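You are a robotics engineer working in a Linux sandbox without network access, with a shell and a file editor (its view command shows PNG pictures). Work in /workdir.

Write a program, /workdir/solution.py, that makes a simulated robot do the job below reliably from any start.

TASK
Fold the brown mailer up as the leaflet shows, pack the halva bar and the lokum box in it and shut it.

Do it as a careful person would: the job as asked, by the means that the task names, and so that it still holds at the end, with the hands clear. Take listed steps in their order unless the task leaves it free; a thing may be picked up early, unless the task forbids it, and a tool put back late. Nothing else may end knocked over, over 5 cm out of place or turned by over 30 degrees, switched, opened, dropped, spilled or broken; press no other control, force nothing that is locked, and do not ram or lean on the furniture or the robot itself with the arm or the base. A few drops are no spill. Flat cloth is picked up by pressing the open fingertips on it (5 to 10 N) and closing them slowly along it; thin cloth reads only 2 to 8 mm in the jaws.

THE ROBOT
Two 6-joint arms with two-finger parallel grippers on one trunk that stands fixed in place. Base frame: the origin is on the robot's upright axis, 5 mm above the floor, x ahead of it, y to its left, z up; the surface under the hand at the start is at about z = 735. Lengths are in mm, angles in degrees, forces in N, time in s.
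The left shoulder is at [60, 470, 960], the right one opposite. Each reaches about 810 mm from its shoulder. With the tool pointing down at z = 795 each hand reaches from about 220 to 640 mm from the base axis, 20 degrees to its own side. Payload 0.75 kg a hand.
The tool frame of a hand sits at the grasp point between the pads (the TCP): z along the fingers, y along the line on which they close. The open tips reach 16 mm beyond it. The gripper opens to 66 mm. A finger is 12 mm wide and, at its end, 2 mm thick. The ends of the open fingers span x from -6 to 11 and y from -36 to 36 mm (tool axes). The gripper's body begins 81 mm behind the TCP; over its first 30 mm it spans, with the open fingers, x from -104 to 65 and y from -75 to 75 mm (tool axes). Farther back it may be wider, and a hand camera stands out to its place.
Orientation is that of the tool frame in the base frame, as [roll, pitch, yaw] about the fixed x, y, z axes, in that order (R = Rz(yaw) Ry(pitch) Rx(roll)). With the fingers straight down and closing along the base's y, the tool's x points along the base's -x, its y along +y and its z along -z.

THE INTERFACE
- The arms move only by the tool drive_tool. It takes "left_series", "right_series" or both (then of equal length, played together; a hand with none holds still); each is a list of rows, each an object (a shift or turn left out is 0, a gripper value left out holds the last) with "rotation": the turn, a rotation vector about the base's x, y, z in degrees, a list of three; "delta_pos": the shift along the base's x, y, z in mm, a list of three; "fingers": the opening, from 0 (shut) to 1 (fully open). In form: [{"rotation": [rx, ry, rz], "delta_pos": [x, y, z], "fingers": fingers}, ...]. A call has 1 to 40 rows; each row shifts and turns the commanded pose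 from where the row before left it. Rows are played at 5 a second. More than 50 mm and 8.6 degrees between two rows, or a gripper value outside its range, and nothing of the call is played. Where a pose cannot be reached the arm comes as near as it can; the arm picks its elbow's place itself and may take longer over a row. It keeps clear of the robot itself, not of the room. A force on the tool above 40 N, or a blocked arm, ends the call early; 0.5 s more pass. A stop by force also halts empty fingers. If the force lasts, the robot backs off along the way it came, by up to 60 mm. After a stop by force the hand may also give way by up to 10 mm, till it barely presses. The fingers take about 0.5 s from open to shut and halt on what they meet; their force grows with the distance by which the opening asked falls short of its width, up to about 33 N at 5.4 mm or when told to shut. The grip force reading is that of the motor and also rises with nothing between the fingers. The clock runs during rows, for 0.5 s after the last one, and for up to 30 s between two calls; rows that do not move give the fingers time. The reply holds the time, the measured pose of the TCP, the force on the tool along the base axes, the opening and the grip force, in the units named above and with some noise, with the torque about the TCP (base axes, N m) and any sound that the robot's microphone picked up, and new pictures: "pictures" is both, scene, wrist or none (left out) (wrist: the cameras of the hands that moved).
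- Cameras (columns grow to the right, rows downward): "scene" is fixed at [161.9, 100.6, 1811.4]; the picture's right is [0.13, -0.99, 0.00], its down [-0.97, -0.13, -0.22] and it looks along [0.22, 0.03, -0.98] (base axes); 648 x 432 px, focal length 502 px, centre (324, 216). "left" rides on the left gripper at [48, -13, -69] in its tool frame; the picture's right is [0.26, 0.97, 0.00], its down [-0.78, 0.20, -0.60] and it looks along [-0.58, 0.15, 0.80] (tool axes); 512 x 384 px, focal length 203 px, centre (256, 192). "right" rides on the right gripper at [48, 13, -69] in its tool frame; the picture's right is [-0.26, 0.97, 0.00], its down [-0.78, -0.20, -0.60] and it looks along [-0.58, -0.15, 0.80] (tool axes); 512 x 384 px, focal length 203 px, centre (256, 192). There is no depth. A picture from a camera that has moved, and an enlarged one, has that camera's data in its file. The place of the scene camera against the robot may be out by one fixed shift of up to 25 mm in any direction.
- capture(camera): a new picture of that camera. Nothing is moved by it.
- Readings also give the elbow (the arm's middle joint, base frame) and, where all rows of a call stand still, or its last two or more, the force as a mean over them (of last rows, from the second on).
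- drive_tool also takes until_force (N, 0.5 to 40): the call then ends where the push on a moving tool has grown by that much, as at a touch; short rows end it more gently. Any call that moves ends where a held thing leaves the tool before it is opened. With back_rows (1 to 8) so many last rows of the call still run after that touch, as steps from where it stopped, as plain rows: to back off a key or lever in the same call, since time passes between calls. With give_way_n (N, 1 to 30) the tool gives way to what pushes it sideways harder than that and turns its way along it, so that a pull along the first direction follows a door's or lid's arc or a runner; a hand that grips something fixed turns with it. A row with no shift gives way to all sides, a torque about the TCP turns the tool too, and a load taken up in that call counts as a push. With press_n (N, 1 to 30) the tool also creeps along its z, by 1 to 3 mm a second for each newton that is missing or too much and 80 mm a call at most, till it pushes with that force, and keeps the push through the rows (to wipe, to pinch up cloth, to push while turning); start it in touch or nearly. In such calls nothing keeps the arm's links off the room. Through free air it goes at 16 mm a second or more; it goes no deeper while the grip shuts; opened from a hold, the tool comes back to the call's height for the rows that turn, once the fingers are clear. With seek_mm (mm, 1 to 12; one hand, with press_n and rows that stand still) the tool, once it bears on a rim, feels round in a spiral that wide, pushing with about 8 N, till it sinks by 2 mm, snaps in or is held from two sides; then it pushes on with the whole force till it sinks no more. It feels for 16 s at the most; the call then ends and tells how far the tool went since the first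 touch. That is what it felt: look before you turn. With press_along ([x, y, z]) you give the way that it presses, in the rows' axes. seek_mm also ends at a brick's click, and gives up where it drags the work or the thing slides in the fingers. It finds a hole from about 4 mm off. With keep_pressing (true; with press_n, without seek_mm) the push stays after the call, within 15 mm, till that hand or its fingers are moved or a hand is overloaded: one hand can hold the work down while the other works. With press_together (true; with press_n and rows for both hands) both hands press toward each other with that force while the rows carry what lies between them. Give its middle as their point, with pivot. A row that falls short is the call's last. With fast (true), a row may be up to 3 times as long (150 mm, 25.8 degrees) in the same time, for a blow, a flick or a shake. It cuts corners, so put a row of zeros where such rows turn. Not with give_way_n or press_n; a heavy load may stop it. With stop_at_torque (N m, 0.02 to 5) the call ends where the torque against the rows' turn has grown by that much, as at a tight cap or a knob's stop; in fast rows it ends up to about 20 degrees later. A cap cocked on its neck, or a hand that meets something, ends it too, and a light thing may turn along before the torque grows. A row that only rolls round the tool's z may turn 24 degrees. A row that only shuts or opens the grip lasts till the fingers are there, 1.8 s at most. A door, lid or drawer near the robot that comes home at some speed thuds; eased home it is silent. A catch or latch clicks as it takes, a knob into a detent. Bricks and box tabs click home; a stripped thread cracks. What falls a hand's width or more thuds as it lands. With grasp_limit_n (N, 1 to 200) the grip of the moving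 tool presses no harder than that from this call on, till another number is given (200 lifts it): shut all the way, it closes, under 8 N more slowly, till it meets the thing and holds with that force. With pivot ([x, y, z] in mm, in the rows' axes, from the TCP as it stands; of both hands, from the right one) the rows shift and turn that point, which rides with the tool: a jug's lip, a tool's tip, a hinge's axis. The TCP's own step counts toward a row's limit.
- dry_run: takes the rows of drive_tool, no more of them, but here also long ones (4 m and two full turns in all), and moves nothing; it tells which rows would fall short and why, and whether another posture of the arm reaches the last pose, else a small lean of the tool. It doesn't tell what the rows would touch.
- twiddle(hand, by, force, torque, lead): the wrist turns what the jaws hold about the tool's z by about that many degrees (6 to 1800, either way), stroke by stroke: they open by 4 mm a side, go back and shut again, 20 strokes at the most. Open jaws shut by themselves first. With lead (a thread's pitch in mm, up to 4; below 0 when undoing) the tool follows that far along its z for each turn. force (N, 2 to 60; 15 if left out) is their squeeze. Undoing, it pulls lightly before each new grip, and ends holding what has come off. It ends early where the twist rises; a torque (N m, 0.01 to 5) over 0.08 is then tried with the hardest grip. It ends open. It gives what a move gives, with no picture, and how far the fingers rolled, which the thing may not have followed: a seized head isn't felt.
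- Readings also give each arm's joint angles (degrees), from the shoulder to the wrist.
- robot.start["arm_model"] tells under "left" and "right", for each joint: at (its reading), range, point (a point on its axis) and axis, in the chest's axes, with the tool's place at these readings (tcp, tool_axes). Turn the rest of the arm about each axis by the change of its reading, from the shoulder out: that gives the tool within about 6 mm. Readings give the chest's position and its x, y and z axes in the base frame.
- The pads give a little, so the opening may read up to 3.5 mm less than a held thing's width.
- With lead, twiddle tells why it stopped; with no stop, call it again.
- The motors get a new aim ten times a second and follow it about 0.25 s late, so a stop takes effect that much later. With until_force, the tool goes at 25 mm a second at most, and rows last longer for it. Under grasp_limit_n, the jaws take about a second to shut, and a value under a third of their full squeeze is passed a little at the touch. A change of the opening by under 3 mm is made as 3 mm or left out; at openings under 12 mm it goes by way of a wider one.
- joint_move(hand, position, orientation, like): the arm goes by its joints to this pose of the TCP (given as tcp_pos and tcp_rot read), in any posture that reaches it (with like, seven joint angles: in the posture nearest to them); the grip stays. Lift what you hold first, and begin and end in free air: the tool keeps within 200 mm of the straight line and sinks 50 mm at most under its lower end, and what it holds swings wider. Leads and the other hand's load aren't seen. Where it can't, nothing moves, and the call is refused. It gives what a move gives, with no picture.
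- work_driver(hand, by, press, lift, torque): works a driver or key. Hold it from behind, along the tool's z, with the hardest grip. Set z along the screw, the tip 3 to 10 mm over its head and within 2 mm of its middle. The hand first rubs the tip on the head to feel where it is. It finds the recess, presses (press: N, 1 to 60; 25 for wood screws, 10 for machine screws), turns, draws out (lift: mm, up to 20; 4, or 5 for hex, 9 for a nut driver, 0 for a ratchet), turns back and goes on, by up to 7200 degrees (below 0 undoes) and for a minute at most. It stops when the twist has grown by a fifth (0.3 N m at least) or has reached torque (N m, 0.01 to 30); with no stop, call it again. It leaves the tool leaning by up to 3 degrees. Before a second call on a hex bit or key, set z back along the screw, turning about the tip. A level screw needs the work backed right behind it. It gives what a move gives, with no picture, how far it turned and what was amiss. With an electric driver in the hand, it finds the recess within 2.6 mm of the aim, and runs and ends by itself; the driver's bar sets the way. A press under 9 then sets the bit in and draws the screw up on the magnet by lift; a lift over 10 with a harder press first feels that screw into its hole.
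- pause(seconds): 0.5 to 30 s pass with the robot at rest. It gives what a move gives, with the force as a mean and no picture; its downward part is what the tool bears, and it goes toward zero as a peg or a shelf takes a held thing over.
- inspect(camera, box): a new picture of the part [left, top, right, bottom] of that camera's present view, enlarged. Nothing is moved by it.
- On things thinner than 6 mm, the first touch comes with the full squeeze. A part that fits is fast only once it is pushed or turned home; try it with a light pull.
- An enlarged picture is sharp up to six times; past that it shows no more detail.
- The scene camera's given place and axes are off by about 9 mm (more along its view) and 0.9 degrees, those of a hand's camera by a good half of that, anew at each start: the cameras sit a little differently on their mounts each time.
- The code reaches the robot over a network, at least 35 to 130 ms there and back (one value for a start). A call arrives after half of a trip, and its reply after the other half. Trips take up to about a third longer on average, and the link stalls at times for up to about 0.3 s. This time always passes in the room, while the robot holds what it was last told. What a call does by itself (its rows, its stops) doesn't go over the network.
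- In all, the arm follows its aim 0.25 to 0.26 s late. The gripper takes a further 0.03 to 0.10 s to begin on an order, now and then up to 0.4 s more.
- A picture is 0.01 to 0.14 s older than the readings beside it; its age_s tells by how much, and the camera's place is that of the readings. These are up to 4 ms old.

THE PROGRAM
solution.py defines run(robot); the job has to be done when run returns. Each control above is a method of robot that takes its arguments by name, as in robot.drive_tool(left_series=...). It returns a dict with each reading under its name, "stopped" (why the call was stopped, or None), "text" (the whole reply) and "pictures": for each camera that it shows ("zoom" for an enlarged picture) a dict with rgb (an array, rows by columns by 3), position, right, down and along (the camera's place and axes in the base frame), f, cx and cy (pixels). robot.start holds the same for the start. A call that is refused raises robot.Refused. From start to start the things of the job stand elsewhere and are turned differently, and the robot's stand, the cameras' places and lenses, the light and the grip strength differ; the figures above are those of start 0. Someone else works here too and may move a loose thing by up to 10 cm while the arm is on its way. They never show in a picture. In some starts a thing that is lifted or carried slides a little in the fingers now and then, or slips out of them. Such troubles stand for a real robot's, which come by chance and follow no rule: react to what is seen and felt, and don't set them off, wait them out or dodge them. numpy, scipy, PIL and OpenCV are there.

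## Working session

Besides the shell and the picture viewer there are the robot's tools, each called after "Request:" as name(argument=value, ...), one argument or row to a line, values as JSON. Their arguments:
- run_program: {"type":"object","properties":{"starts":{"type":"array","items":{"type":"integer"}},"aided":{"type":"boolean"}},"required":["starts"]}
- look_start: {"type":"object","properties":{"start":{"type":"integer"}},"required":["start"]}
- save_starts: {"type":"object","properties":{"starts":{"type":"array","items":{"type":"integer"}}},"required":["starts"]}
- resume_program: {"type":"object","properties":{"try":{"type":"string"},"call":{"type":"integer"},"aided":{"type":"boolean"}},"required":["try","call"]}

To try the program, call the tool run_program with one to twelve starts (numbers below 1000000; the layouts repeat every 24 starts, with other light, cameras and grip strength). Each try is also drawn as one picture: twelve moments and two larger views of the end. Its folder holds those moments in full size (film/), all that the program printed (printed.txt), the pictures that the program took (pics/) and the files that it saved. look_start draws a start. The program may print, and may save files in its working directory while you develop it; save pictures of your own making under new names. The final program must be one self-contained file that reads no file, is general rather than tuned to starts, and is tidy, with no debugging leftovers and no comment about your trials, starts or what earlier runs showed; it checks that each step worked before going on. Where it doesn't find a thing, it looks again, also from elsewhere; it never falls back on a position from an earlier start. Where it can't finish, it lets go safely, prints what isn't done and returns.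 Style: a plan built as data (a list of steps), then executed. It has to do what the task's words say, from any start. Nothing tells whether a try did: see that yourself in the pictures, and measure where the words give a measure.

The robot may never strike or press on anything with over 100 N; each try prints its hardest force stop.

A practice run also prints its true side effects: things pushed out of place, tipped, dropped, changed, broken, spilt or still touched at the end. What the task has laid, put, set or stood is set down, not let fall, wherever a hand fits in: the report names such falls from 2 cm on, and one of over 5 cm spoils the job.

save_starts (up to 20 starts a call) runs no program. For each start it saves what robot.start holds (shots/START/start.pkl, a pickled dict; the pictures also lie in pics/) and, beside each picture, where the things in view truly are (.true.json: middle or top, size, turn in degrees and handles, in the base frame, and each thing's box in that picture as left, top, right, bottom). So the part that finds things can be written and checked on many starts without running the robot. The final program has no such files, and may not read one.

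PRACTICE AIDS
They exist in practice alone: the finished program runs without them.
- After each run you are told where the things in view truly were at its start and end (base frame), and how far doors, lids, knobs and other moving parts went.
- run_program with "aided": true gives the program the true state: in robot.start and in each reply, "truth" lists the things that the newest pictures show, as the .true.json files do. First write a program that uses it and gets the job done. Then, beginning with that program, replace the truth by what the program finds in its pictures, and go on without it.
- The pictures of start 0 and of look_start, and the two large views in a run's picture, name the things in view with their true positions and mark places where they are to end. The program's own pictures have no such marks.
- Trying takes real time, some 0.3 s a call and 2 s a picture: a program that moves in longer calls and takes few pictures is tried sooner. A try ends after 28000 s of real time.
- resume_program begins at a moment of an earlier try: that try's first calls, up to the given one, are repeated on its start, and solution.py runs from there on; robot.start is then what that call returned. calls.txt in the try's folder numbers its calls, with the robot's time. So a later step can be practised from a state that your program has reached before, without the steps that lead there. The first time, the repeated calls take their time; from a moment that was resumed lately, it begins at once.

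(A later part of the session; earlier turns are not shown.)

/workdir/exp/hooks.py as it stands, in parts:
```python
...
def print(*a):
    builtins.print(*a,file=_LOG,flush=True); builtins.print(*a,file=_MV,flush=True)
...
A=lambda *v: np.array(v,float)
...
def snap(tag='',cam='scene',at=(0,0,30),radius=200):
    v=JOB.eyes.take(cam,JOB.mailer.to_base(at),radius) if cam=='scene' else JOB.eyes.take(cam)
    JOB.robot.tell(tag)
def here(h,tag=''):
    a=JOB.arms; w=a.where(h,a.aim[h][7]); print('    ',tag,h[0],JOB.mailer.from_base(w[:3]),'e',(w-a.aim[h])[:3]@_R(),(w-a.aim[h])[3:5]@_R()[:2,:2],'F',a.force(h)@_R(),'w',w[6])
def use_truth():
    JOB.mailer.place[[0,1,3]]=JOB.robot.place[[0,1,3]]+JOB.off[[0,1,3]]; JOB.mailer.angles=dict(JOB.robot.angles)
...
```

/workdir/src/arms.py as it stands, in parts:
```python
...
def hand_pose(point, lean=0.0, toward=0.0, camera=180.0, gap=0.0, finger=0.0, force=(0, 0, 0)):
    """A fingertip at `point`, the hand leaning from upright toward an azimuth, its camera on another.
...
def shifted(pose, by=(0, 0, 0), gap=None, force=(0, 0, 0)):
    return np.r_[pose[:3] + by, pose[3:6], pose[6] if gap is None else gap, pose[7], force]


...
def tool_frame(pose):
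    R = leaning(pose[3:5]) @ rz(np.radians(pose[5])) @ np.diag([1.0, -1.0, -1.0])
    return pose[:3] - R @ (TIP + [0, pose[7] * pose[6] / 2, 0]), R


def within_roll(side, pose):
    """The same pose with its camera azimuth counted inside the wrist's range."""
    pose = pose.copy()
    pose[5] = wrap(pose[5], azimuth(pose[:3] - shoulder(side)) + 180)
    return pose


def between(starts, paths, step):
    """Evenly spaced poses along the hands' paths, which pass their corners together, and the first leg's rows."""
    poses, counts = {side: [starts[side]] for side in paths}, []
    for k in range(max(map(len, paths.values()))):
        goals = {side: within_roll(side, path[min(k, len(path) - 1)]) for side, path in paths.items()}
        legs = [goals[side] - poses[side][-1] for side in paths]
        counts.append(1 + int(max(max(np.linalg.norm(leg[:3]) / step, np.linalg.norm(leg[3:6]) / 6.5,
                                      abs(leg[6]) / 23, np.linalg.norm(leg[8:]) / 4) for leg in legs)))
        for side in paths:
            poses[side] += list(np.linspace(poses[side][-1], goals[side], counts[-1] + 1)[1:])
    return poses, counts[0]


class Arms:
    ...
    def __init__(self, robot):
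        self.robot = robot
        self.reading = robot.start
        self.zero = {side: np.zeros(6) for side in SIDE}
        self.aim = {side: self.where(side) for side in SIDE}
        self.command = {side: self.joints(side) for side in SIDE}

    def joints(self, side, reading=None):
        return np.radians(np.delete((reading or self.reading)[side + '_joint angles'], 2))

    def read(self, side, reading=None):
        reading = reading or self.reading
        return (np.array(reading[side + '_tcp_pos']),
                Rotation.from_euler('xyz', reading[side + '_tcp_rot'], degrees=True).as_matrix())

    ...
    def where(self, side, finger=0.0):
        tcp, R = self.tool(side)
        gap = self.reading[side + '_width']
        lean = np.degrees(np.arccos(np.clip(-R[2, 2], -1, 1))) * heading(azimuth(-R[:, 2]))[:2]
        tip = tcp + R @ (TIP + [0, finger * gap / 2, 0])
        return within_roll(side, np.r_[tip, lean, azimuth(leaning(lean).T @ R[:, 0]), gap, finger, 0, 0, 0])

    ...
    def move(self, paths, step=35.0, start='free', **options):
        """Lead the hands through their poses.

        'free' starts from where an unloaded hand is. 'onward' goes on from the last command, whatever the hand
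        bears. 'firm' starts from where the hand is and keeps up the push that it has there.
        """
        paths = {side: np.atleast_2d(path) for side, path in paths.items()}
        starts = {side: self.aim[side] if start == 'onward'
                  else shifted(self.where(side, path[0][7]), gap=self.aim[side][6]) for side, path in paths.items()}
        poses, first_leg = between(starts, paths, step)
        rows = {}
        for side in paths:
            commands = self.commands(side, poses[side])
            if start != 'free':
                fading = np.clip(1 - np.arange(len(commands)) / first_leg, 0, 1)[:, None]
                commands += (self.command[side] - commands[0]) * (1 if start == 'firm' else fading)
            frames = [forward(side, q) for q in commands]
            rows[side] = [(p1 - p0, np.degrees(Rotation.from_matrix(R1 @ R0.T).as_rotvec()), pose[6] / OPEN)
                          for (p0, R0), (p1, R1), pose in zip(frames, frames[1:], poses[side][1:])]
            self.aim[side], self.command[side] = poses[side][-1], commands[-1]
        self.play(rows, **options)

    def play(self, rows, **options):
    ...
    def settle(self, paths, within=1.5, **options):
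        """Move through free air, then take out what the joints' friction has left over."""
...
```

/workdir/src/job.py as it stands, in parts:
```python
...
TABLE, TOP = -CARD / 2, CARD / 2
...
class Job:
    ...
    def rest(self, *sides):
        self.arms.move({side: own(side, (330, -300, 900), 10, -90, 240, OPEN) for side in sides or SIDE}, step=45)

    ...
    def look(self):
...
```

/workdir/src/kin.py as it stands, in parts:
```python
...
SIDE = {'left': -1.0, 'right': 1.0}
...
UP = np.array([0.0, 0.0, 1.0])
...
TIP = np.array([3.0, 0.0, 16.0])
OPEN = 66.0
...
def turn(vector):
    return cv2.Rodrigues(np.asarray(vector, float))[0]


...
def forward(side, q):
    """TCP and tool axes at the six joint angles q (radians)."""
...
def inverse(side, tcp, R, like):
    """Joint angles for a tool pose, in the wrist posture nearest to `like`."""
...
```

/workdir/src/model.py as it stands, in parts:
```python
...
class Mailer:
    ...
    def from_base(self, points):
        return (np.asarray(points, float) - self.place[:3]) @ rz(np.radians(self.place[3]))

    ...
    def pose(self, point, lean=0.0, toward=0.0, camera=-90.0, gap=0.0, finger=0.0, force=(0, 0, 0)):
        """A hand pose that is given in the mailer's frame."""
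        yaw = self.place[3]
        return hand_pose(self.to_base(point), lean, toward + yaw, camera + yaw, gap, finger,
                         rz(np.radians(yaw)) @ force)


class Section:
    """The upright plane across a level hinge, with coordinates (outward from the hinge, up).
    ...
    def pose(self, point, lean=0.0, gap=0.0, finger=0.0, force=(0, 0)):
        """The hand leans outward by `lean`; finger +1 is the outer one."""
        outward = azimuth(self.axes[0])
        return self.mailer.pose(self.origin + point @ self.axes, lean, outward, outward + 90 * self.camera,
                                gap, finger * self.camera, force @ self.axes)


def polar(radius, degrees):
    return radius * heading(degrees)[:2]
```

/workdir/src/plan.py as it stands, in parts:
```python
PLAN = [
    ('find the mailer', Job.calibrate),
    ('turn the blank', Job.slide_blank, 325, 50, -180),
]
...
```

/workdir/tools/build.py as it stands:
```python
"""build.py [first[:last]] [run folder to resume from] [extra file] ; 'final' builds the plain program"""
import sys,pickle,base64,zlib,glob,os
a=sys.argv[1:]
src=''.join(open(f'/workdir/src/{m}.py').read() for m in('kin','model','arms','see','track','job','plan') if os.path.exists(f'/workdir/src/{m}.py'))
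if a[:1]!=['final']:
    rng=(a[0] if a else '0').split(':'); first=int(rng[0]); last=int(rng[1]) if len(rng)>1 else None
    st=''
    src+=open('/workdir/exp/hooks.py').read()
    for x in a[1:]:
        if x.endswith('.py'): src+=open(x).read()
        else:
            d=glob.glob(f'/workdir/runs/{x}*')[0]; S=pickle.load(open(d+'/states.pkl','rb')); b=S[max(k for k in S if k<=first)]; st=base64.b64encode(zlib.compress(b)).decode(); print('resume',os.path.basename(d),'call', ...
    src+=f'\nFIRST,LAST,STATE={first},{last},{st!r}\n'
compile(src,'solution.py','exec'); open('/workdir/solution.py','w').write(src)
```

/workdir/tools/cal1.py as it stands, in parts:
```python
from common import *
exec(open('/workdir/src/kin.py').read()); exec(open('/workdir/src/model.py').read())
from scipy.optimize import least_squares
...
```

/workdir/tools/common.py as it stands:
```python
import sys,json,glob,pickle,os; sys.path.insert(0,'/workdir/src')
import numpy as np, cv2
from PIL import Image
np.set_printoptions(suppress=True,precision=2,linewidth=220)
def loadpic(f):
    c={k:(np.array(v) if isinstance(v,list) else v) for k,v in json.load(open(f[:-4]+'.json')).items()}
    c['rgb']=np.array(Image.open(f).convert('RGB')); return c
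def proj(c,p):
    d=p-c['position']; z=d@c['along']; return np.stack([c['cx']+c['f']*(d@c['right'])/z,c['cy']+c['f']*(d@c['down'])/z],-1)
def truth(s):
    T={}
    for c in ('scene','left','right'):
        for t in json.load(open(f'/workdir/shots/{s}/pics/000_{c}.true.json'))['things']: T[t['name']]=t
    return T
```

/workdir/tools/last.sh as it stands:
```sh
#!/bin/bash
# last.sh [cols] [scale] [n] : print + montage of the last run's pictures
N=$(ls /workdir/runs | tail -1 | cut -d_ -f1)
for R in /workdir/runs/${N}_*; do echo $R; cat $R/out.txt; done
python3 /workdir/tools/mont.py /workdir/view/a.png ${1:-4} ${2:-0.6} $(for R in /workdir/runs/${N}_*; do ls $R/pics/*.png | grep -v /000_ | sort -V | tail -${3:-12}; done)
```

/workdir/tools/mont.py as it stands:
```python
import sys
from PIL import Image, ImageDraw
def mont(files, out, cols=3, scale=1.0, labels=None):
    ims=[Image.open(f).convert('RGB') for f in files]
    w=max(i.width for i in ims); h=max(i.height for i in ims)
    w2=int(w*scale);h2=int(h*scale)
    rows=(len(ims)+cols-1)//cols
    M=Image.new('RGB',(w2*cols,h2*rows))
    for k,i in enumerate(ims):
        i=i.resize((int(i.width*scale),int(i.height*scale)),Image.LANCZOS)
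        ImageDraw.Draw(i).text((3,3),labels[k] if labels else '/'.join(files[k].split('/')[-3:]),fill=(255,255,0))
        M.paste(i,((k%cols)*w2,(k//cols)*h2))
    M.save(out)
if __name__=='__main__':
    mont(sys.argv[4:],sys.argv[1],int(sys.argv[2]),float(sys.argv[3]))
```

Request:
resume_program(
  try="014_start16",
  call=70,
  aided=true,
)

```text
start 16: the program ran to its end; ended at 126 s after 11 calls; force stops 1, the hardest at 40 N; side effects: none; picture: runs/018_start16/film.png
truly, at the start (base frame, mm): brown mailer middle [293.0, -2.0, 738.0], turned -90.0 degrees; halva bar middle [266.0, 358.0, 745.0], turned -101.0 degrees; brown mailer inside top [297.0, -2.0, 739.0], turned -90.0 degrees; lokum box middle [466.0, -291.0, 746.0], turned -17.0 degrees; brown mailer right back ear middle [382.0, -123.0, 738.0], turned to 0.0 degrees (shut 90.0, open 0.0); brown mailer right outer wall middle [293.0, -131.0, 738.0], turned to -0.0 degrees (shut 90.0, open 0.0); brown mailer right wall top middle [294.0, -165.0, 738.0], turned to 0.0 degrees (shut 90.0, open 0.0); brown mailer right inner wall middle [294.0, -199.0, 738.0], turned to 0.0 degrees (shut 90.0, open 0.0); brown mailer back wall middle [382.0, -2.0, 738.0], turned to -0.0 degrees (shut 90.0, open 0.0); brown mailer right front ear middle [205.0, -124.0, 738.0], turned to -0.0 degrees (shut 90.0, open 0.0); brown mailer right lid wing middle [472.0, -111.0, 738.0], turned to 0.0 degrees (shut 90.0, open 0.0); brown mailer lid middle [470.0, -2.0, 738.0], turned to -0.0 degrees (shut 90.0, open 0.0); brown mailer front wall middle [204.0, -3.0, 738.0], turned to 0.0 degrees (shut 90.0, open 0.0); brown mailer left back ear middle [380.0, 119.0, 738.0], turned to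 0.0 degrees (shut 90.0, open 0.0); brown mailer left outer wall middle [292.0, 127.0, 738.0], turned to -0.0 degrees (shut 90.0, open 0.0); brown mailer left wall top middle [292.0, 160.0, 738.0], turned to 0.0 degrees (shut 90.0, open 0.0)
truly, at the end (base frame, mm): brown mailer middle [307.0, 65.0, 738.0], turned -165.0 degrees; halva bar middle [266.0, 358.0, 745.0], turned -101.0 degrees; brown mailer inside top [308.0, 62.0, 739.0], turned -165.0 degrees; lokum box middle [466.0, -291.0, 746.0], turned -17.0 degrees; brown mailer tuck flap middle [374.0, -188.0, 738.0], turned to 0.0 degrees (shut 90.0, open 0.0); brown mailer lid middle [352.0, -106.0, 738.0], turned to 0.0 degrees (shut 90.0, open 0.0); brown mailer left lid wing middle [458.0, -79.0, 738.0], turned to 0.1 degrees (shut 90.0, open 0.0); brown mailer right lid wing middle [246.0, -135.0, 738.0], turned to 0.1 degrees (shut 90.0, open 0.0); brown mailer back wall middle [330.0, -21.0, 738.0], turned to -0.0 degrees (shut 90.0, open 0.0); brown mailer left back ear middle [446.0, 11.0, 738.0], turned to 0.1 degrees (shut 90.0, open 0.0); brown mailer left front ear middle [401.0, 182.0, 738.0], turned to 0.0 degrees (shut 90.0, open 0.0); brown mailer right back ear middle [212.0, -51.0, 738.0], turned to 0.1 degrees (shut 90.0, open 0.0); brown mailer front wall middle [284.0, 152.0, 738.0], turned to 0.0 degrees (shut 90.0, open 0.0); brown mailer left outer wall middle [432.0, 98.0, 738.0], turned to 0.0 degrees (shut 90.0, open 0.0); brown mailer left wall top middle [464.0, 107.0, 738.0], turned to 0.0 degrees (shut 90.0, open 0.0); brown mailer left inner wall middle [496.0, 116.0, 738.0], turned to 0.0 degrees (shut 90.0, open 0.0)
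truly, parts that move: brown mailer right back ear turns from 90 (shut) to 0 (open) degrees: 0 at the start, 0 to 0.1 on the way, 0.1 at the end; brown mailer right outer wall turns from 90 (shut) to 0 (open) degrees: -0 at the start, -0 to -0 on the way, 0 at the end; brown mailer right wall top turns from 90 (shut) to 0 (open) degrees: 0 at the start, 0 to 0 on the way, 0 at the end; brown mailer right inner wall turns from 90 (shut) to 0 (open) degrees: 0 at the start, 0 to 0 on the way, 0 at the end; brown mailer back wall turns from 90 (shut) to 0 (open) degrees: -0 at the start, -0 to -0 on the way, -0 at the end; brown mailer right front ear turns from 90 (shut) to 0 (open) degrees: -0 at the start, -0 to -0 on the way, 0 at the end; brown mailer right lid wing turns from 90 (shut) to 0 (open) degrees: 0 at the start, 0 to 0.1 on the way, 0.1 at the end; brown mailer lid turns from 90 (shut) to 0 (open) degrees: -0 at the start, -0 to -0 on the way, 0 at the end
```

```bash
cd /workdir && tools/last.sh 4 0.55 8
```

```text
/workdir/runs/018_start16
== 2 lift (call 30, 109.8 s)
[-3.8 -0.1  2.   0.5]
     edge r [ -1.9 293.4  -1.3] e [-1.9  3.9  0.2] [ 0. -0.] F [5.7 9.2 9.4] w 66.0
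     down r [ -2.1 293.4  -1.5] e [-2.1  3.9 -0. ] [-0.3  0.3] F [ 8.5  7.7 25.6] w 66.0
     shut r [ -2.1 289.   -1.5] e [-2.1 -0.5  0. ] [-0.2  0.4] F [ 9.4  8.2 24.9] w 61.0
38   TRUE shut [ 319.   50.  738. -170.]  
inner [-6.5  1.1]
   ! 39 ['stopped in row 9 (right hand): the force on the tool passed its limit at 40 N (the readings are from after the stop); the commanded pose is now the measured one']
FAILED Trouble('stopped in row 9 (right hand): the force on the tool passed its limit at 40 N (the readings are from after the stop); the commanded pose is now the measured one')
40   TRUE fail [ 307.   65.  738. -165.]  
end 40 125.9
```

View /workdir/view/a.png

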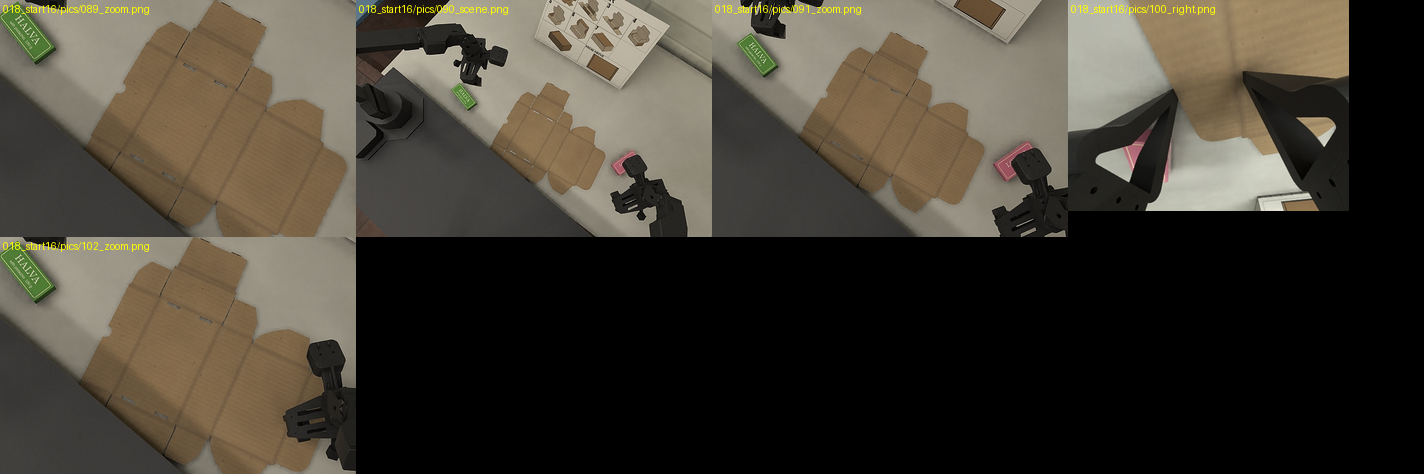

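```bash
cd /workdir && cat runs/018_start16/moves.txt | cut -c1-200 | head -30; python3 -c "
import pickle,numpy as np
np.set_printoptions(precision=1,suppress=True)
L=pickle.load(open('runs/018_start16/log.pkl','rb'))
for n,kw,r in L[-3:]:
    print(n,r['right_joint angles'],r['right_tcp_pos'],r['right_tcp_rot'],r['right_finger_force'])
    for row in kw['right_series']: print('  ',np.array(row['delta_pos']),np.array(row['rotation']),round(row['fingers'],2))
"
```

```text
== 2 lift (call 30, 109.8 s)
[-3.8 -0.1  2.   0.5]
32   r [  3.5 302.9   5.7] e[3.5 7.4 3.2] F[2.8 1.8 2.5] w66.0
33   r [  2.1 297.    0.4] e[ 2.1  1.5 -2.1] F[5.3 2.7 2.4] w66.0
34   r [ -0.7 294.7   2.1] e[-0.7 -0.8 -0.4] F[4.6 3.5 1.6] w66.0
35   r [ -1.9 293.4  -1.3] e[-1.9  3.9  0.2] F[5.7 9.2 9.4] w66.0
     edge r [ -1.9 293.4  -1.3] e [-1.9  3.9  0.2] [ 0. -0.] F [5.7 9.2 9.4] w 66.0
36   r [ -2.1 293.4  -1.5] e[-2.1  3.9 -0. ] F[ 8.5  7.7 25.6] w66.0
     down r [ -2.1 293.4  -1.5] e [-2.1  3.9 -0. ] [-0.3  0.3] F [ 8.5  7.7 25.6] w 66.0
     shut r [ -2.1 289.   -1.5] e [-2.1 -0.5  0. ] [-0.2  0.4] F [ 9.4  8.2 24.9] w 61.0
38   TRUE shut [ 319.   50.  738. -170.]  
inner [-6.5  1.1]
   ! 39 ['stopped in row 9 (right hand): the force on the tool passed its limit at 40 N (the readings are from after the stop); the commanded pose is now the measured one']
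39   r [ -1.4 235.6   1.5] e[-1.4  7.6 -0.6] F[-5.5 -2.4  1.6] w52.0
FAILED Trouble('stopped in row 9 (right hand): the force on the tool passed its limit at 40 N (the readings are from after the stop); the commanded pose is now the measured one')
40   TRUE fail [ 307.   65.  738. -165.]  
end 40 125.9
36 [40.8, 32.6, 0.0, 107.2, 0.2, 38.5, 25.0] [371.0, -200.9, 752.2] [179.2, 1.5, -164.4] 0.1
   [-1.2 -1.6 -3. ] [-1.1  0.1 -0. ] 1.0
   [-1.2 -1.6 -3. ] [-1.   0.1 -0.1] 1.0
   [-1.2 -1.5 -3. ] [-1.   0.1 -0.1] 1.0
   [-1.1 -1.5 -3. ] [-1.   0.1 -0.1] 1.0
   [-1.1 -1.4 -3. ] [-1.   0.1 -0.1] 1.0
37 [41.0, 32.7, 0.0, 107.0, 0.2, 38.6, 25.2] [370.6, -199.0, 752.2] [179.1, 1.6, -164.5] 6.9
   [0. 0. 0.] [0. 0. 0.] 0.82
   [0. 0. 0.] [0. 0. 0.] 0.82
   [0. 0. 0.] [0. 0. 0.] 0.82
39 [40.4, 35.2, 0.0, 101.8, 0.7, 42.6, -17.4] [384.9, -191.3, 752.4] [179.7, 0.6, -122.7] 0.0
   [ 3.7  1.4 -0.1] [ 0.  -0.1  6.5] 0.74
   [ 3.5  1.7 -0.1] [ 0.  -0.1  6.5] 0.74
   [ 3.3  2.1 -0.1] [-0.  -0.1  6.5] 0.74
   [ 3.1  2.4 -0.1] [-0.  -0.1  6.5] 0.74
   [ 2.8  2.7 -0.1] [-0.  -0.1  6.4] 0.74
   [ 2.5  3.  -0.1] [-0.  -0.1  6.4] 0.74
   [ 2.1  3.2 -0.1] [-0.  -0.1  6.4] 0.74
   [ 1.8  3.4 -0. ] [-0.1 -0.1  6.4] 0.74
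   [ 1.4  3.5 -0. ] [-0.1 -0.1  6.4] 0.74
   [ 0.9  3.6 -0. ] [-0.1 -0.1  6.4] 0.74
   [ 0.5  3.7 -0. ] [-0.1 -0.1  6.4] 0.74
   [ 0.1  3.7 -0. ] [-0.1 -0.1  6.4] 0.74
   [-0.4  3.6 -0. ] [-0.1 -0.1  6.4] 0.74
   [-0.8  3.5 -0. ] [-0.1 -0.1  6.4] 0.74
   [-1.2  3.4  0. ] [-0.1 -0.1  6.4] 0.74
   [-1.6  3.2  0. ] [-0.1 -0.   6.4] 0.74
   [-2.  3.  0.] [-0.1 -0.   6.4] 0.74
   [-2.3  2.7  0. ] [-0.1 -0.   6.4] 0.74
   [-2.7  2.4  0. ] [-0.1 -0.   6.4] 0.74
   [-3.   2.1  0. ] [-0.1  0.   6.4] 0.74
   [-3.2  1.7  0. ] [-0.1  0.   6.4] 0.74
   [-3.4  1.3  0. ] [-0.2  0.   6.4] 0.74
   [-3.6  0.9  0.1] [-0.2  0.1  6.4] 0.74
   [-3.7  0.5  0.1] [-0.2  0.1  6.4] 0.74
   [-3.8  0.1  0.1] [-0.2  0.1  6.4] 0.74
   [-3.8 -0.4  0.1] [-0.2  0.1  6.4] 0.74
   [-3.8 -0.8  0.1] [-0.2  0.1  6.4] 0.74
   [-3.7 -1.2  0.1] [-0.2  0.1  6.4] 0.74
   [-3.6 -1.6  0.1] [-0.2  0.1  6.4] 0.74
   [-3.5 -2.   0.1] [-0.2  0.2  6.4] 0.74
   [-3.3 -2.4  0.1] [-0.2  0.2  6.4] 0.74
   [-3.  -2.7  0.1] [-0.2  0.2  6.4] 0.74
   [-2.8 -3.   0.1] [-0.2  0.2  6.5] 0.74
   [-2.5 -3.3  0.1] [-0.2  0.2  6.5] 0.74
   [-2.1 -3.5  0.1] [-0.2  0.2  6.5] 0.74
   [-1.8 -3.7  0.1] [-0.1  0.3  6.5] 0.74
   [-1.4 -3.9  0.1] [-0.1  0.3  6.5] 0.74
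   [-1.  -4.   0.1] [-0.1  0.3  6.5] 0.74
   [-0.6 -4.   0.1] [-0.1  0.3  6.5] 0.74
   [-0.2 -4.   0.1] [-0.1  0.3  6.5] 0.74
```

```bash
cd /workdir && python3 - <<'EOF'
s=open('src/arms.py').read()
s=s.replace("poses, counts = {side: [starts[side]] for side in paths}, []","poses, counts = {side: [within_roll(side, starts[side])] for side in paths}, []")
s=s.replace("""        self.command = {side: self.joints(side) for side in SIDE}
""","""        self.command = {side: self.joints(side) for side in SIDE}
        self.clamped = {}
""")
s=s.replace("""np.degrees(Rotation.from_matrix(R1 @ R0.T).as_rotvec()), pose[6] / OPEN)
""","""np.degrees(Rotation.from_matrix(R1 @ R0.T).as_rotvec()),
                           self.clamped.get(side, pose[6]) / OPEN)
""")
s+='''
    def clamp(self, side, force, opening=0.0):
        """Close the jaws toward an opening with this force and keep them so; tells the gap that is left."""
        self.clamped[side] = opening
        self.play({side: [(np.zeros(3), np.zeros(3), opening / OPEN)] * 3}, grasp_limit_n=force)
        return self.reading[side + '_width']

    def release(self, side, gap):
        self.clamped.pop(side, None)
        self.play({side: [(np.zeros(3), np.zeros(3), gap / OPEN)] * 2})
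        tcp, R = tool_frame(self.aim[side])
        self.aim[side] = np.r_[tcp + R @ (TIP + [0, self.aim[side][7] * gap / 2, 0]), self.aim[side][3:6], gap,
                               self.aim[side][7:]]
'''
open('src/arms.py','w').write(s)
s=open('src/model.py').read()
s=s.replace('''

def polar(''','''
    def of(self, point):
        return (self.mailer.from_base(point) - self.origin) @ self.axes.T


def polar(''')
open('src/model.py','w').write(s)
EOF
cat > exp/x.py <<'EOF'
def pinch_lift(job,h,S,L,lean=55,grip=9,press=18):
    arms=job.arms
    arms.settle({h:[S.pose(A(L+5,50),6,OPEN,1),S.pose(A(L+5,TABLE+5),6,OPEN,1)]})
    arms.move({h:[S.pose(A(L+5,TABLE),6,OPEN,1,(0,-3)),S.pose(A(L,TABLE),6,OPEN,1,(-3,-3))]},start='onward'); here(h,'edge')
    arms.move({h:[S.pose(A(L,TABLE),2,OPEN,1,(0,-press))]},start='onward'); here(h,'down')
    gap=arms.clamp(h,grip,48); here(h,'shut')
    at=S.of(arms.where(h,-S.camera)[:3]); print('inner',at)
    arms.aim[h]=S.pose(at,2,gap,-1,(0,-press))
    for ls in ((0,-10,-20),(-30,-40,-lean)):
        arms.move({h:[S.pose(at+A(0,3*np.sin(np.radians(-l))),l,gap,-1,(0,-press)) for l in ls]},start='onward'); here(h,'up'); snap('up',h)
    arms.move({h:[S.pose(at+A(0,3),-lean,gap,-1,(0,-10))]},start='onward')
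    arms.release(h,OPEN)
    arms.move({h:[S.pose(at+A(0,3),-lean,OPEN,-1),S.pose(at+A(-10,30),-lean,OPEN,-1),S.pose(at+A(0,60),-20,OPEN,-1)]},start='onward'); snap('free',h)
def lift(job):
    job.look(); job.off=job.mailer.place-job.robot.place; print(job.off)
    pinch_lift(job,'right',Section(job.mailer,'flap',-1),55)
    job.rest('right')
def lift2(job):
    use_truth()
    pinch_lift(job,'left',Section(job.mailer,'front',1,35),61,lean=40)
PLAN+=[('lift',lift),('lift2',lift2)]
EOF
python3 tools/build.py 2 014 exp/x.py
```

```text
resume 014_start16 call 29
```

Request:
resume_program(
  try="014_start16",
  call=70,
  aided=true,
)

```text
start 16: the program ran to its end; ended at 159 s after 32 calls; force stops 0; side effects: none; picture: runs/019_start16/film.png
truly, at the start (base frame, mm): brown mailer middle [293.0, -2.0, 738.0], turned -90.0 degrees; halva bar middle [266.0, 358.0, 745.0], turned -101.0 degrees; brown mailer inside top [297.0, -2.0, 739.0], turned -90.0 degrees; lokum box middle [466.0, -291.0, 746.0], turned -17.0 degrees; brown mailer right back ear middle [382.0, -123.0, 738.0], turned to 0.0 degrees (shut 90.0, open 0.0); brown mailer right outer wall middle [293.0, -131.0, 738.0], turned to -0.0 degrees (shut 90.0, open 0.0); brown mailer right wall top middle [294.0, -165.0, 738.0], turned to 0.0 degrees (shut 90.0, open 0.0); brown mailer right inner wall middle [294.0, -199.0, 738.0], turned to 0.0 degrees (shut 90.0, open 0.0); brown mailer back wall middle [382.0, -2.0, 738.0], turned to -0.0 degrees (shut 90.0, open 0.0); brown mailer right front ear middle [205.0, -124.0, 738.0], turned to -0.0 degrees (shut 90.0, open 0.0); brown mailer right lid wing middle [472.0, -111.0, 738.0], turned to 0.0 degrees (shut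 90.0, open 0.0); brown mailer lid middle [470.0, -2.0, 738.0], turned to -0.0 degrees (shut 90.0, open 0.0); brown mailer front wall middle [204.0, -3.0, 738.0], turned to 0.0 degrees (shut 90.0, open 0.0); brown mailer left back ear middle [380.0, 119.0, 738.0], turned to 0.0 degrees (shut 90.0, open 0.0); brown mailer left outer wall middle [292.0, 127.0, 738.0], turned to -0.0 degrees (shut 90.0, open 0.0); brown mailer left wall top middle [292.0, 160.0, 738.0], turned to 0.0 degrees (shut 90.0, open 0.0)
truly, at the end (base frame, mm): brown mailer middle [309.0, 53.0, 738.0], turned -168.0 degrees; halva bar middle [266.0, 358.0, 745.0], turned -101.0 degrees; brown mailer inside top [309.0, 49.0, 739.0], turned -168.0 degrees; lokum box middle [466.0, -291.0, 746.0], turned -17.0 degrees; brown mailer front wall middle [290.0, 140.0, 741.0], turned to 6.1 degrees (shut 90.0, open 0.0); brown mailer right front ear middle [172.0, 114.0, 741.0], turned to 0.2 degrees (shut 90.0, open 0.0); brown mailer right outer wall middle [182.0, 26.0, 738.0], turned to 0.1 degrees (shut 90.0, open 0.0); brown mailer left front ear middle [409.0, 164.0, 741.0], turned to 0.1 degrees (shut 90.0, open 0.0); brown mailer right wall top middle [149.0, 19.0, 738.0], turned to -0.1 degrees (shut 90.0, open 0.0); brown mailer back wall middle [327.0, -35.0, 738.0], turned to -0.0 degrees (shut 90.0, open 0.0); brown mailer tuck flap middle [362.0, -199.0, 752.0], turned to 30.9 degrees (shut 90.0, open 0.0); brown mailer left outer wall middle [435.0, 80.0, 738.0], turned to 0.2 degrees (shut 90.0, open 0.0); brown mailer right back ear middle [209.0, -59.0, 738.0], turned to 0.0 degrees (shut 90.0, open 0.0); brown mailer left wall top middle [468.0, 87.0, 738.0], turned to -0.0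 degrees (shut 90.0, open 0.0); brown mailer left back ear middle [445.0, -8.0, 738.0], turned to 0.1 degrees (shut 90.0, open 0.0); brown mailer lid middle [346.0, -121.0, 738.0], turned to -0.0 degrees (shut 90.0, open 0.0)
truly, parts that move: brown mailer right back ear turns from 90 (shut) to 0 (open) degrees: 0 at the start, 0 to 0.1 on the way, 0 at the end; brown mailer right outer wall turns from 90 (shut) to 0 (open) degrees: -0 at the start, -0 to 0.3 on the way, 0.1 at the end; brown mailer right wall top turns from 90 (shut) to 0 (open) degrees: 0 at the start, -0.1 to 0 on the way, -0.1 at the end; brown mailer right inner wall turns from 90 (shut) to 0 (open) degrees: 0 at the start, 0 to 0 on the way, -0 at the end; brown mailer back wall turns from 90 (shut) to 0 (open) degrees: -0 at the start, -0 to -0 on the way, -0 at the end; brown mailer right front ear turns from 90 (shut) to 0 (open) degrees: -0 at the start, -0 to 0.2 on the way, 0.2 at the end; brown mailer right lid wing turns from 90 (shut) to 0 (open) degrees: 0 at the start, 0 to 0.1 on the way, 0 at the end; brown mailer lid turns from 90 (shut) to 0 (open) degrees: -0 at the start, -0 to -0 on the way, -0 at the end
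```

```bash
cd /workdir && tools/last.sh 3 0.6 6
```

```text
/workdir/runs/019_start16
== 2 lift (call 30, 109.8 s)
[-3.8 -0.1  2.   0.5]
     edge r [ -0.  288.9  -1.3] e [-0.  -0.6  0.2] [0.2 0.3] F [3.6 7.1 7.3] w 66.0
     down r [ -0.3 288.7  -1.5] e [-0.3 -0.8 -0. ] [-0.2  0.3] F [ 7.9  5.7 22.7] w 66.0
     shut r [ -0.2 288.5  -1.5] e [-0.2 -1.  -0. ] [-0.3  0.3] F [ 5.6  5.7 22. ] w 65.5
inner [-11.5   1.1]
     up r [ -1.2 222.8   1.8] e [-1.2 -0.2 -0.3] [-0.4  0.9] F [ 8.   8.5 23.9] w 63.8
39   TRUE up [ 319.   50.  738. -170.]  flap=26
     up r [ -3.8 219.5   2.9] e [-3.8 -3.6 -0.7] [-0.9  3.5] F [12.7 14.3 32.7] w 58.5
41   TRUE up [ 318.   53.  738. -169.]  flap=64
45   TRUE free [ 307.   59.  738. -168.]  flap=31
== 3 lift2 (call 46, 135.5 s)
     edge l [  34.2 -123.6   -1.8] e [-0.8 -3.6 -0.3] [0.2 0.1] F [  3.4 -20.1  19.9] w 66.0
     down l [  34.3 -121.3   -1.9] e [-0.7 -1.3 -0.4] [ 0.2 -0.2] F [  4.3 -14.3  26.5] w 65.0
     shut l [  34.  -117.7   -2. ] e [-1.   2.3 -0.5] [ 0.2 -0.4] F [  4.1 -14.5  23.7] w 61.2
inner [-2.4  0.6]
     up l [ 34.4 -56.3   1.7] e [-0.6  0.3  0.1] [-0.3 -1.1] F [  4.9 -14.6  26.9] w 60.5
55   TRUE up [ 307.   58.  738. -168.]  front=22 flap=31
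     up l [ 33.5 -54.2   2.4] e [-1.5  2.3 -0.1] [ 0.  -2.6] F [  4.  -16.9  29.4] w 49.2
57   TRUE up [ 308.   55.  738. -168.]  front=6 flap=31
61   TRUE free [ 309.   53.  738. -168.]  front=6 flap=31
end 61 158.5
```

View /workdir/view/a.png

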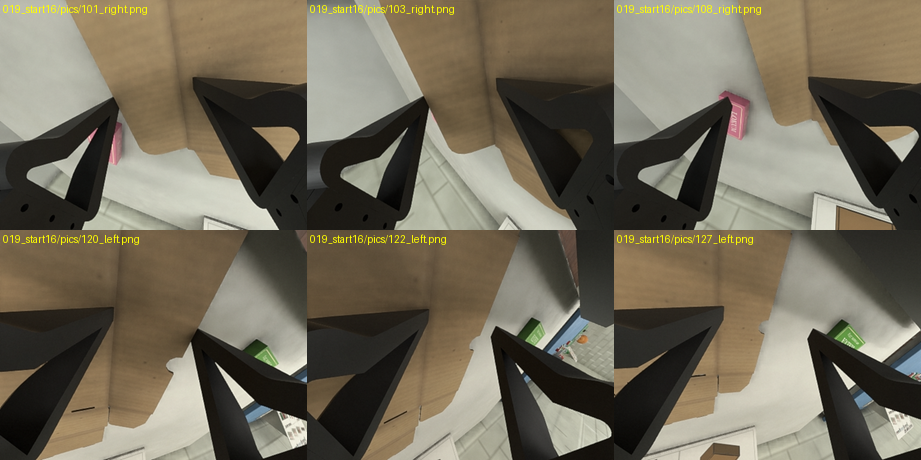

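```bash
cd /workdir && cat > tools/stiff2.py <<'EOF'
from common import *
for m in('kin','model','arms'): exec(open(f'/workdir/src/{m}.py').read())
np.set_printoptions(precision=2,floatmode='fixed',sign=' ')
def tau(h,q,r):
    p,R=forward(h,q); F=-np.array(r[h+'_ft_force']); T=-np.array(r[h+'_ft_torque'])*1000; out=[]
    for i in range(6):
        d=np.zeros(6); d[i]=1e-5; p1,R1=forward(h,q+d)
        out.append(((p1-p)@F+Rotation.from_matrix(R1@R.T).as_rotvec()@T)/1e-5)
    return np.array(out)/1000
def data(run,h):
    L=pickle.load(open(glob.glob(f'runs/{run}*')[0]+'/log.pkl','rb')); P=np.zeros(3); RR=np.eye(3); D=[]
    for n,kw,r in L:
        if h+'_series' not in kw: continue
        if 'press_n' in kw or r['stopped']: break
        for row in kw[h+'_series']: P=P+row['delta_pos']; RR=turn(np.radians(row['rotation']))@RR
        q=np.radians(np.delete(r[h+'_joint angles'],2)); p=np.array(r[h+'_tcp_pos']); R=Rotation.from_euler('xyz',r[h+'_tcp_rot'],degrees=True).as_matrix()
        q=inverse(h,p,R,q); D.append((n,P,RR,p,R,q,tau(h,q,r),r))
    return D
if __name__=='__main__':
  for run,h in(('014','left'),('014','right'),('017','left'),('019','right'),('019','left')):
    D=data(run,h); p0=D[0][3]-D[0][1]; R0=D[0][2].T@D[0][4]
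    def E(x): return np.array([inverse(h,p0+x[:3]+P,RR@turn(x[3:6]/57.3)@R0,q)-q for n,P,RR,p,R,q,t,r in D])
    T=np.array([d[6] for d in D]); w=np.array([1,1,1,3,3,3])
    f=least_squares(lambda x:((E(x)*x[6:]-T)*w).ravel(),np.r_[np.zeros(6),90,250,240,26,26,15],loss='soft_l1',f_scale=.3)
    print(run,h,f.x,f.fun.reshape(-1,6).std(0)/w)
    if run in('019',) and h=='left' or run=='014' and h=='left':
        for e,d in zip(E(f.x),D): print(d[0],e*f.x[6:],d[6],np.array(d[7][h+'_ft_force']),np.array(d[7][h+'_ft_torque']))
EOF
python3 tools/stiff2.py
```

```text
Traceback (most recent call last):
  File "/workdir/tools/stiff2.py", line 21, in <module>
    D=data(run,h); p0=D[0][3]-D[0][1]; R0=D[0][2].T@D[0][4]
  File "/workdir/tools/stiff2.py", line 11, in data
    L=pickle.load(open(glob.glob(f'runs/{run}*')[0]+'/log.pkl','rb')); P=np.zeros(3); RR=np.eye(3); D=[]
                  ~~~~^^^^^^^^^^^^^^^^^^^^^^^^^^^^^^^^^^^^^^^^^^^^^^
FileNotFoundError: [Errno 2] No such file or directory: 'runs/014_start16/log.pkl'
```

```bash
cd /workdir && sed -i "s/(('014','left'),('014','right'),('017'/(('017'/" tools/stiff2.py && python3 tools/stiff2.py
```

```text
017 left [ -0.17  -2.59  -2.08  -0.43   0.20  -1.09  64.50 211.49 247.82  25.40  55.24   0.57] [ 0.30  1.45  0.81  0.27  0.68  0.10]
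019 right [  2.45   3.88   0.39   0.67  -0.12   1.25 105.92 250.36 170.81  60.61 134.58   3.90] [ 0.40  2.67  0.61  0.10  1.37  0.08]
019 left [ -1.56  -2.33  -3.18  -0.17   0.35  -0.00  61.83 217.66 227.80  17.35 178.30  10.48] [ 0.28  1.88  0.83  0.16  1.30  0.08]
47 [ 0.34  1.99  0.02  0.05 -2.74  0.04] [ 0.21 -0.08 -1.19  0.12 -0.71  0.08] [-1.00  3.20  1.70] [ 0.06  0.06 -0.08]
48 [ 0.17  1.90 -2.15  0.20 -1.28 -0.13] [ 0.11  0.26 -1.55 -0.06 -0.94 -0.10] [-2.40  4.20  3.40] [ 0.06  0.00  0.10]
49 [ 0.04  0.94 -1.73  0.01 -1.23 -0.02] [ 0.29 -0.52 -2.76  0.01 -1.35 -0.08] [-3.20  6.70  2.40] [-0.04 -0.05  0.08]
50 [-0.13 -0.22 -0.98 -0.04 -0.69  0.06] [ 0.37 -0.20 -1.12  0.17 -0.62  0.09] [-0.40  3.10  1.20] [ 0.05  0.06 -0.09]
51 [ 0.44  2.52 -5.51  0.20 -4.18 -0.01] [ 0.99  2.85 -5.78  0.44 -4.19  0.11] [-7.70 18.90 19.90] [ 0.64  0.16 -0.09]
52 [ 0.18  7.23 -1.46  0.07 -2.25  0.00] [ 0.09  7.43 -1.30 -0.10 -2.41 -0.04] [-7.30 13.00 26.50] [-0.32  0.01  0.02]
53 [ 0.18  6.74 -0.55  0.04 -1.97  0.02] [ 0.15  6.70 -1.52 -0.00 -2.11  0.02] [-7.10 13.30 23.70] [-0.61 -0.19 -0.04]
54 [ 0.39  9.11 -2.52 -0.09 -1.91  0.08] [ 0.02  8.42 -0.92 -0.27 -3.74 -0.11] [-7.90 13.20 26.90] [-0.84 -0.07  0.10]
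56 [ 0.25  8.71 -2.50  0.10 -5.80  0.13] [ 0.38  9.02 -1.37  0.24 -5.84  0.25] [-7.50 15.60 29.40] [-0.47  0.22 -0.12]
58 [ 0.17  2.91 -0.01  0.01 -1.49  0.12] [ 0.48  3.82 -0.61  0.16 -2.50  0.13] [-2.60  7.00 12.50] [-0.23  0.16 -0.02]
59 [ 0.20  4.80 -0.58  0.08 -4.97  0.12] [-0.11  6.44 -0.44  0.11 -3.87  0.09] [-5.20  8.70 20.10] [-0.19  0.09 -0.03]
60 [-0.36 -5.70  2.63  0.13 -1.24 -0.03] [-0.50 -0.25  2.84 -0.04  2.13 -0.08] [ 3.80 -9.40 -4.20] [ 0.07 -0.03  0.07]
```

```bash
cd /workdir && cat > tools/stiff3.py <<'EOF'
from stiff2 import *
def jac(h,q):
    p,R=forward(h,q); J=[]
    for i in range(6):
        d=np.zeros(6); d[i]=1e-5; p1,R1=forward(h,q+d)
        J.append(np.r_[(p1-p)/1000,Rotation.from_matrix(R1@R.T).as_rotvec()]/1e-5)
    return np.array(J)
if __name__=='__main__':
  for run,h in(('016','left'),('017','left'),('019','right'),('019','left')):
    D=data(run,h); p0=D[0][3]-D[0][1]; R0=D[0][2].T@D[0][4]
    def E(x): return np.array([inverse(h,p0+x[:3]+P,RR@turn(x[3:6]/57.3)@R0,q)-q for n,P,RR,p,R,q,t,r in D])
    W=-np.array([d[7][h+'_ft_force']+d[7][h+'_ft_torque'] for d in D]); Js=[jac(h,d[5]) for d in D]
    for mode in('pinv','pinvT','first3'):
        def res(x):
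            o=[]
            for e,J,w in zip(E(x),Js,W):
                t=e*x[6:]
                if mode=='pinv': f=np.linalg.pinv(J[:,:3])@t
                if mode=='pinvT': f=np.linalg.pinv(J[:,:3])@(t-J[:,3:]@w[3:])
                if mode=='first3': f=np.linalg.inv(J[:3,:3])@(t-J[:,3:]@w[3:])[:3]
                o.append(f-w[:3])
            return np.r_[np.ravel(o),x[3:6],(x[11]-15)/10]
        f=least_squares(res,np.r_[np.zeros(6),90,250,240,26,26,15],loss='soft_l1')
        print(run,h,len(D),mode,f.x.round(1),f.fun[:-4].reshape(-1,3).std(0))
EOF
python3 tools/stiff3.py
```

```text
016 left 2 pinv [  17.70   16.60    1.50    0.00   -0.00    0.00  -62.80  -16.10 -254.50 -288.30  267.20   15.00] [ 0.00  0.00  0.00]
016 left 2 pinvT [   8.00    7.40    1.50    0.00    0.00   -0.00  -51.70 -121.80 -221.00 -276.00  217.30   15.00] [ 0.00  0.00  0.00]
016 left 2 first3 [274.00  97.70 411.90  -0.00  -0.00   0.00   1.80   5.30   0.50  26.00  26.00  15.00] [ 0.24  0.47  0.23]
017 left 21 pinv [  2.10   4.20  -3.60  -0.40  -1.20   0.10  84.90 168.40 229.90  -8.80 179.50  15.00] [ 2.15  2.10  3.09]
017 left 21 pinvT [  2.70   4.20  -3.10  -0.50  -1.30   0.10  79.90 169.70 233.70 -13.70 185.50  15.00] [ 1.86  1.85  3.00]
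017 left 21 first3 [ -4.00  -4.10  -2.00   0.40   1.40  -0.10  65.00 179.30 222.50  26.00  26.00  15.00] [ 2.45  2.19  5.01]
019 right 12 pinv [ -0.20  22.30   2.20   3.20   0.30   0.10  24.70 270.60  85.30 -22.40   8.80  15.00] [ 1.83  3.00  4.32]
019 right 12 pinvT [  5.30   5.90   4.40  -1.10   0.40   0.00 119.10 245.00 119.00 115.10 137.90  15.00] [ 1.51  2.01  4.08]
019 right 12 first3 [  6.60   7.70   3.40   0.90  -0.00   0.00 117.00 213.10  17.40  26.00  26.00  15.00] [ 1.84  1.76  4.06]
019 left 12 pinv [-17.60  -4.90  -4.10   0.50  -1.80   0.20   6.50 213.70 284.50  -7.20  76.50  15.00] [ 1.02  1.91  3.47]
019 left 12 pinvT [-14.10  -3.70  -4.10   0.30  -1.80   0.20   4.10 216.30 270.20 -16.90  84.60  15.00] [ 0.81  1.86  3.53]
019 left 12 first3 [ -2.10   1.10  -3.30   0.40  -0.90   0.10  52.30 185.50 135.10  26.00  26.00  15.00] [ 1.10  2.57  4.25]
```

```bash
cd /workdir && cp exp/x.py exp/x_pinch.py && cat > exp/x.py <<'EOF'
def sysid(job):
    arms,m=job.arms,job.mailer; h='left'
    p=hand_pose(A(380,250,m.place[2]+TABLE))
    def goto(q):
        (p0,R0),(p1,R1)=forward(h,arms.command[h]),forward(h,q); arms.command[h]=q
        arms.play({h:[(p1-p0,np.degrees(Rotation.from_matrix(R1@R0.T).as_rotvec()),0)]})
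    arms.move({h:[shifted(p,60*UP)]})
    q0=arms.command[h].copy()
    for j in range(6):
        for a in (1,2,1.5,1,0,-1,-2,-1.5,-1,0): goto(q0+np.radians(a)*np.eye(6)[j])
    for k in range(3): job.robot.pause(seconds=1.5); goto(q0)
    arms.move({h:[p,shifted(p,force=-14*UP)]},start='onward')
    q0=arms.command[h].copy()
    for k in range(3): job.robot.pause(seconds=1.5); goto(q0)
    for j,amp in ((4,3),(3,3),(0,1.5),(2,1),(1,.6)):
        for a in (.33,.67,1,.67,.33,0,-.33,-.67,-1,-.67,-.33,0): goto(q0+np.radians(a*amp)*np.eye(6)[j])
PLAN+=[('sysid',sysid)]
EOF
python3 tools/build.py 2 014 exp/x.py
cat > tools/stiff4.py <<'EOF'
from stiff3 import *
h='left'; D=data('020',h); p0=D[0][3]-D[0][1]; R0=D[0][2].T@D[0][4]
def C(x): return np.array([inverse(h,p0+x[:3]+P,RR@turn(x[3:6]/57.3)@R0,q) for n,P,RR,p,R,q,t,r in D])
Q=np.array([d[5] for d in D]); x=least_squares(lambda x:(C(x)-Q)[:61].ravel(),np.zeros(6)).x; Cm=C(x)
W=np.array([d[7][h+'_ft_force']+d[7][h+'_ft_torque'] for d in D]); T=np.array([d[6] for d in D])
def plot(rows,out='view/a.png',H=130,Wd=1300):
    img=np.full((H*len(rows),Wd,3),255,np.uint8)
    for k,(name,lim,cs) in enumerate(rows):
        cv2.line(img,(0,H*k+H//2),(Wd,H*k+H//2),(200,200,200)); cv2.line(img,(0,H*k),(Wd,H*k),(0,0,0))
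        cv2.putText(img,f'{name} +-{lim}',(2,H*k+12),0,.45,(0,0,0))
        for c,col in zip(cs,((255,0,0),(0,0,255),(0,160,0))):
            pts=np.c_[np.arange(len(c))*Wd/len(c),H*k+H/2-np.array(c)/lim*H/2].astype(np.int32); cv2.polylines(img,[pts],False,col,1,cv2.LINE_AA)
    Image.fromarray(img).save(out)
if __name__=='__main__':
    ref=np.where(np.arange(len(Q))[:,None]<64,Cm[0],Cm[64])
    plot([(f'j{j+1} cmd(red) q(blue) JtW(green,x{s})',3.5,[np.degrees(Cm-ref)[:,j],np.degrees(Q-ref)[:,j],T[:,j]*s]) for j,s in enumerate((1,.33,.33,1,1,1))])
EOF
```

```text
resume 014_start16 call 29
```

Request:
resume_program(
  try="014_start16",
  call=70,
)

```text
start 16: the program ran to its end; ended at 233 s after 135 calls; force stops 0; side effects: none; picture: runs/020_start16/film.png
truly, at the start (base frame, mm): brown mailer middle [293.0, -2.0, 738.0], turned -90.0 degrees; halva bar middle [266.0, 358.0, 745.0], turned -101.0 degrees; brown mailer inside top [297.0, -2.0, 739.0], turned -90.0 degrees; lokum box middle [466.0, -291.0, 746.0], turned -17.0 degrees; brown mailer right back ear middle [382.0, -123.0, 738.0], turned to 0.0 degrees (shut 90.0, open 0.0); brown mailer right outer wall middle [293.0, -131.0, 738.0], turned to -0.0 degrees (shut 90.0, open 0.0); brown mailer right wall top middle [294.0, -165.0, 738.0], turned to 0.0 degrees (shut 90.0, open 0.0); brown mailer right inner wall middle [294.0, -199.0, 738.0], turned to 0.0 degrees (shut 90.0, open 0.0); brown mailer back wall middle [382.0, -2.0, 738.0], turned to -0.0 degrees (shut 90.0, open 0.0); brown mailer right front ear middle [205.0, -124.0, 738.0], turned to -0.0 degrees (shut 90.0, open 0.0); brown mailer right lid wing middle [472.0, -111.0, 738.0], turned to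 0.0 degrees (shut 90.0, open 0.0); brown mailer lid middle [470.0, -2.0, 738.0], turned to -0.0 degrees (shut 90.0, open 0.0); brown mailer front wall middle [204.0, -3.0, 738.0], turned to 0.0 degrees (shut 90.0, open 0.0); brown mailer left back ear middle [380.0, 119.0, 738.0], turned to 0.0 degrees (shut 90.0, open 0.0); brown mailer left outer wall middle [292.0, 127.0, 738.0], turned to -0.0 degrees (shut 90.0, open 0.0); brown mailer left wall top middle [292.0, 160.0, 738.0], turned to 0.0 degrees (shut 90.0, open 0.0)
truly, at the end (base frame, mm): brown mailer middle [319.0, 50.0, 738.0], turned -170.0 degrees; halva bar middle [266.0, 358.0, 745.0], turned -101.0 degrees; brown mailer inside top [320.0, 46.0, 739.0], turned -170.0 degrees; lokum box middle [466.0, -291.0, 746.0], turned -17.0 degrees; brown mailer left front ear middle [422.0, 159.0, 738.0], turned to 0.0 degrees (shut 90.0, open 0.0); brown mailer front wall middle [303.0, 138.0, 738.0], turned to 0.0 degrees (shut 90.0, open 0.0); brown mailer left outer wall middle [446.0, 74.0, 738.0], turned to -0.0 degrees (shut 90.0, open 0.0); brown mailer tuck flap middle [366.0, -207.0, 738.0], turned to 0.0 degrees (shut 90.0, open 0.0); brown mailer left wall top middle [479.0, 80.0, 738.0], turned to 0.0 degrees (shut 90.0, open 0.0); brown mailer left inner wall middle [512.0, 86.0, 738.0], turned to 0.0 degrees (shut 90.0, open 0.0); brown mailer right front ear middle [184.0, 115.0, 738.0], turned to 0.0 degrees (shut 90.0, open 0.0); brown mailer lid middle [351.0, -124.0, 738.0], turned to 0.0 degrees (shut 90.0, open 0.0); brown mailer right lid wing middle [243.0, -145.0, 738.0], turned to 0.1 degrees (shut 90.0, open 0.0); brown mailer left back ear middle [454.0, -15.0, 738.0], turned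 to 0.1 degrees (shut 90.0, open 0.0); brown mailer left lid wing middle [459.0, -105.0, 738.0], turned to 0.1 degrees (shut 90.0, open 0.0); brown mailer right outer wall middle [192.0, 27.0, 738.0], turned to -0.0 degrees (shut 90.0, open 0.0)
truly, parts that move: brown mailer right back ear turns from 90 (shut) to 0 (open) degrees: 0 at the start, 0 to 0.1 on the way, 0.1 at the end; brown mailer right outer wall turns from 90 (shut) to 0 (open) degrees: -0 at the start, -0 to -0 on the way, -0 at the end; brown mailer right wall top turns from 90 (shut) to 0 (open) degrees: 0 at the start, 0 to 0 on the way, 0 at the end; brown mailer right inner wall turns from 90 (shut) to 0 (open) degrees: 0 at the start, 0 to 0 on the way, 0 at the end; brown mailer back wall turns from 90 (shut) to 0 (open) degrees: -0 at the start, -0 to -0 on the way, -0 at the end; brown mailer right front ear turns from 90 (shut) to 0 (open) degrees: -0 at the start, -0 to -0 on the way, 0 at the end; brown mailer right lid wing turns from 90 (shut) to 0 (open) degrees: 0 at the start, 0 to 0.1 on the way, 0.1 at the end; brown mailer lid turns from 90 (shut) to 0 (open) degrees: -0 at the start, -0 to -0 on the way, 0 at the end
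```

```bash
cd /workdir && cat runs/020*/out.txt; python3 tools/stiff4.py
```

```text
== 2 sysid (call 30, 109.8 s)
end 164 233.3
```

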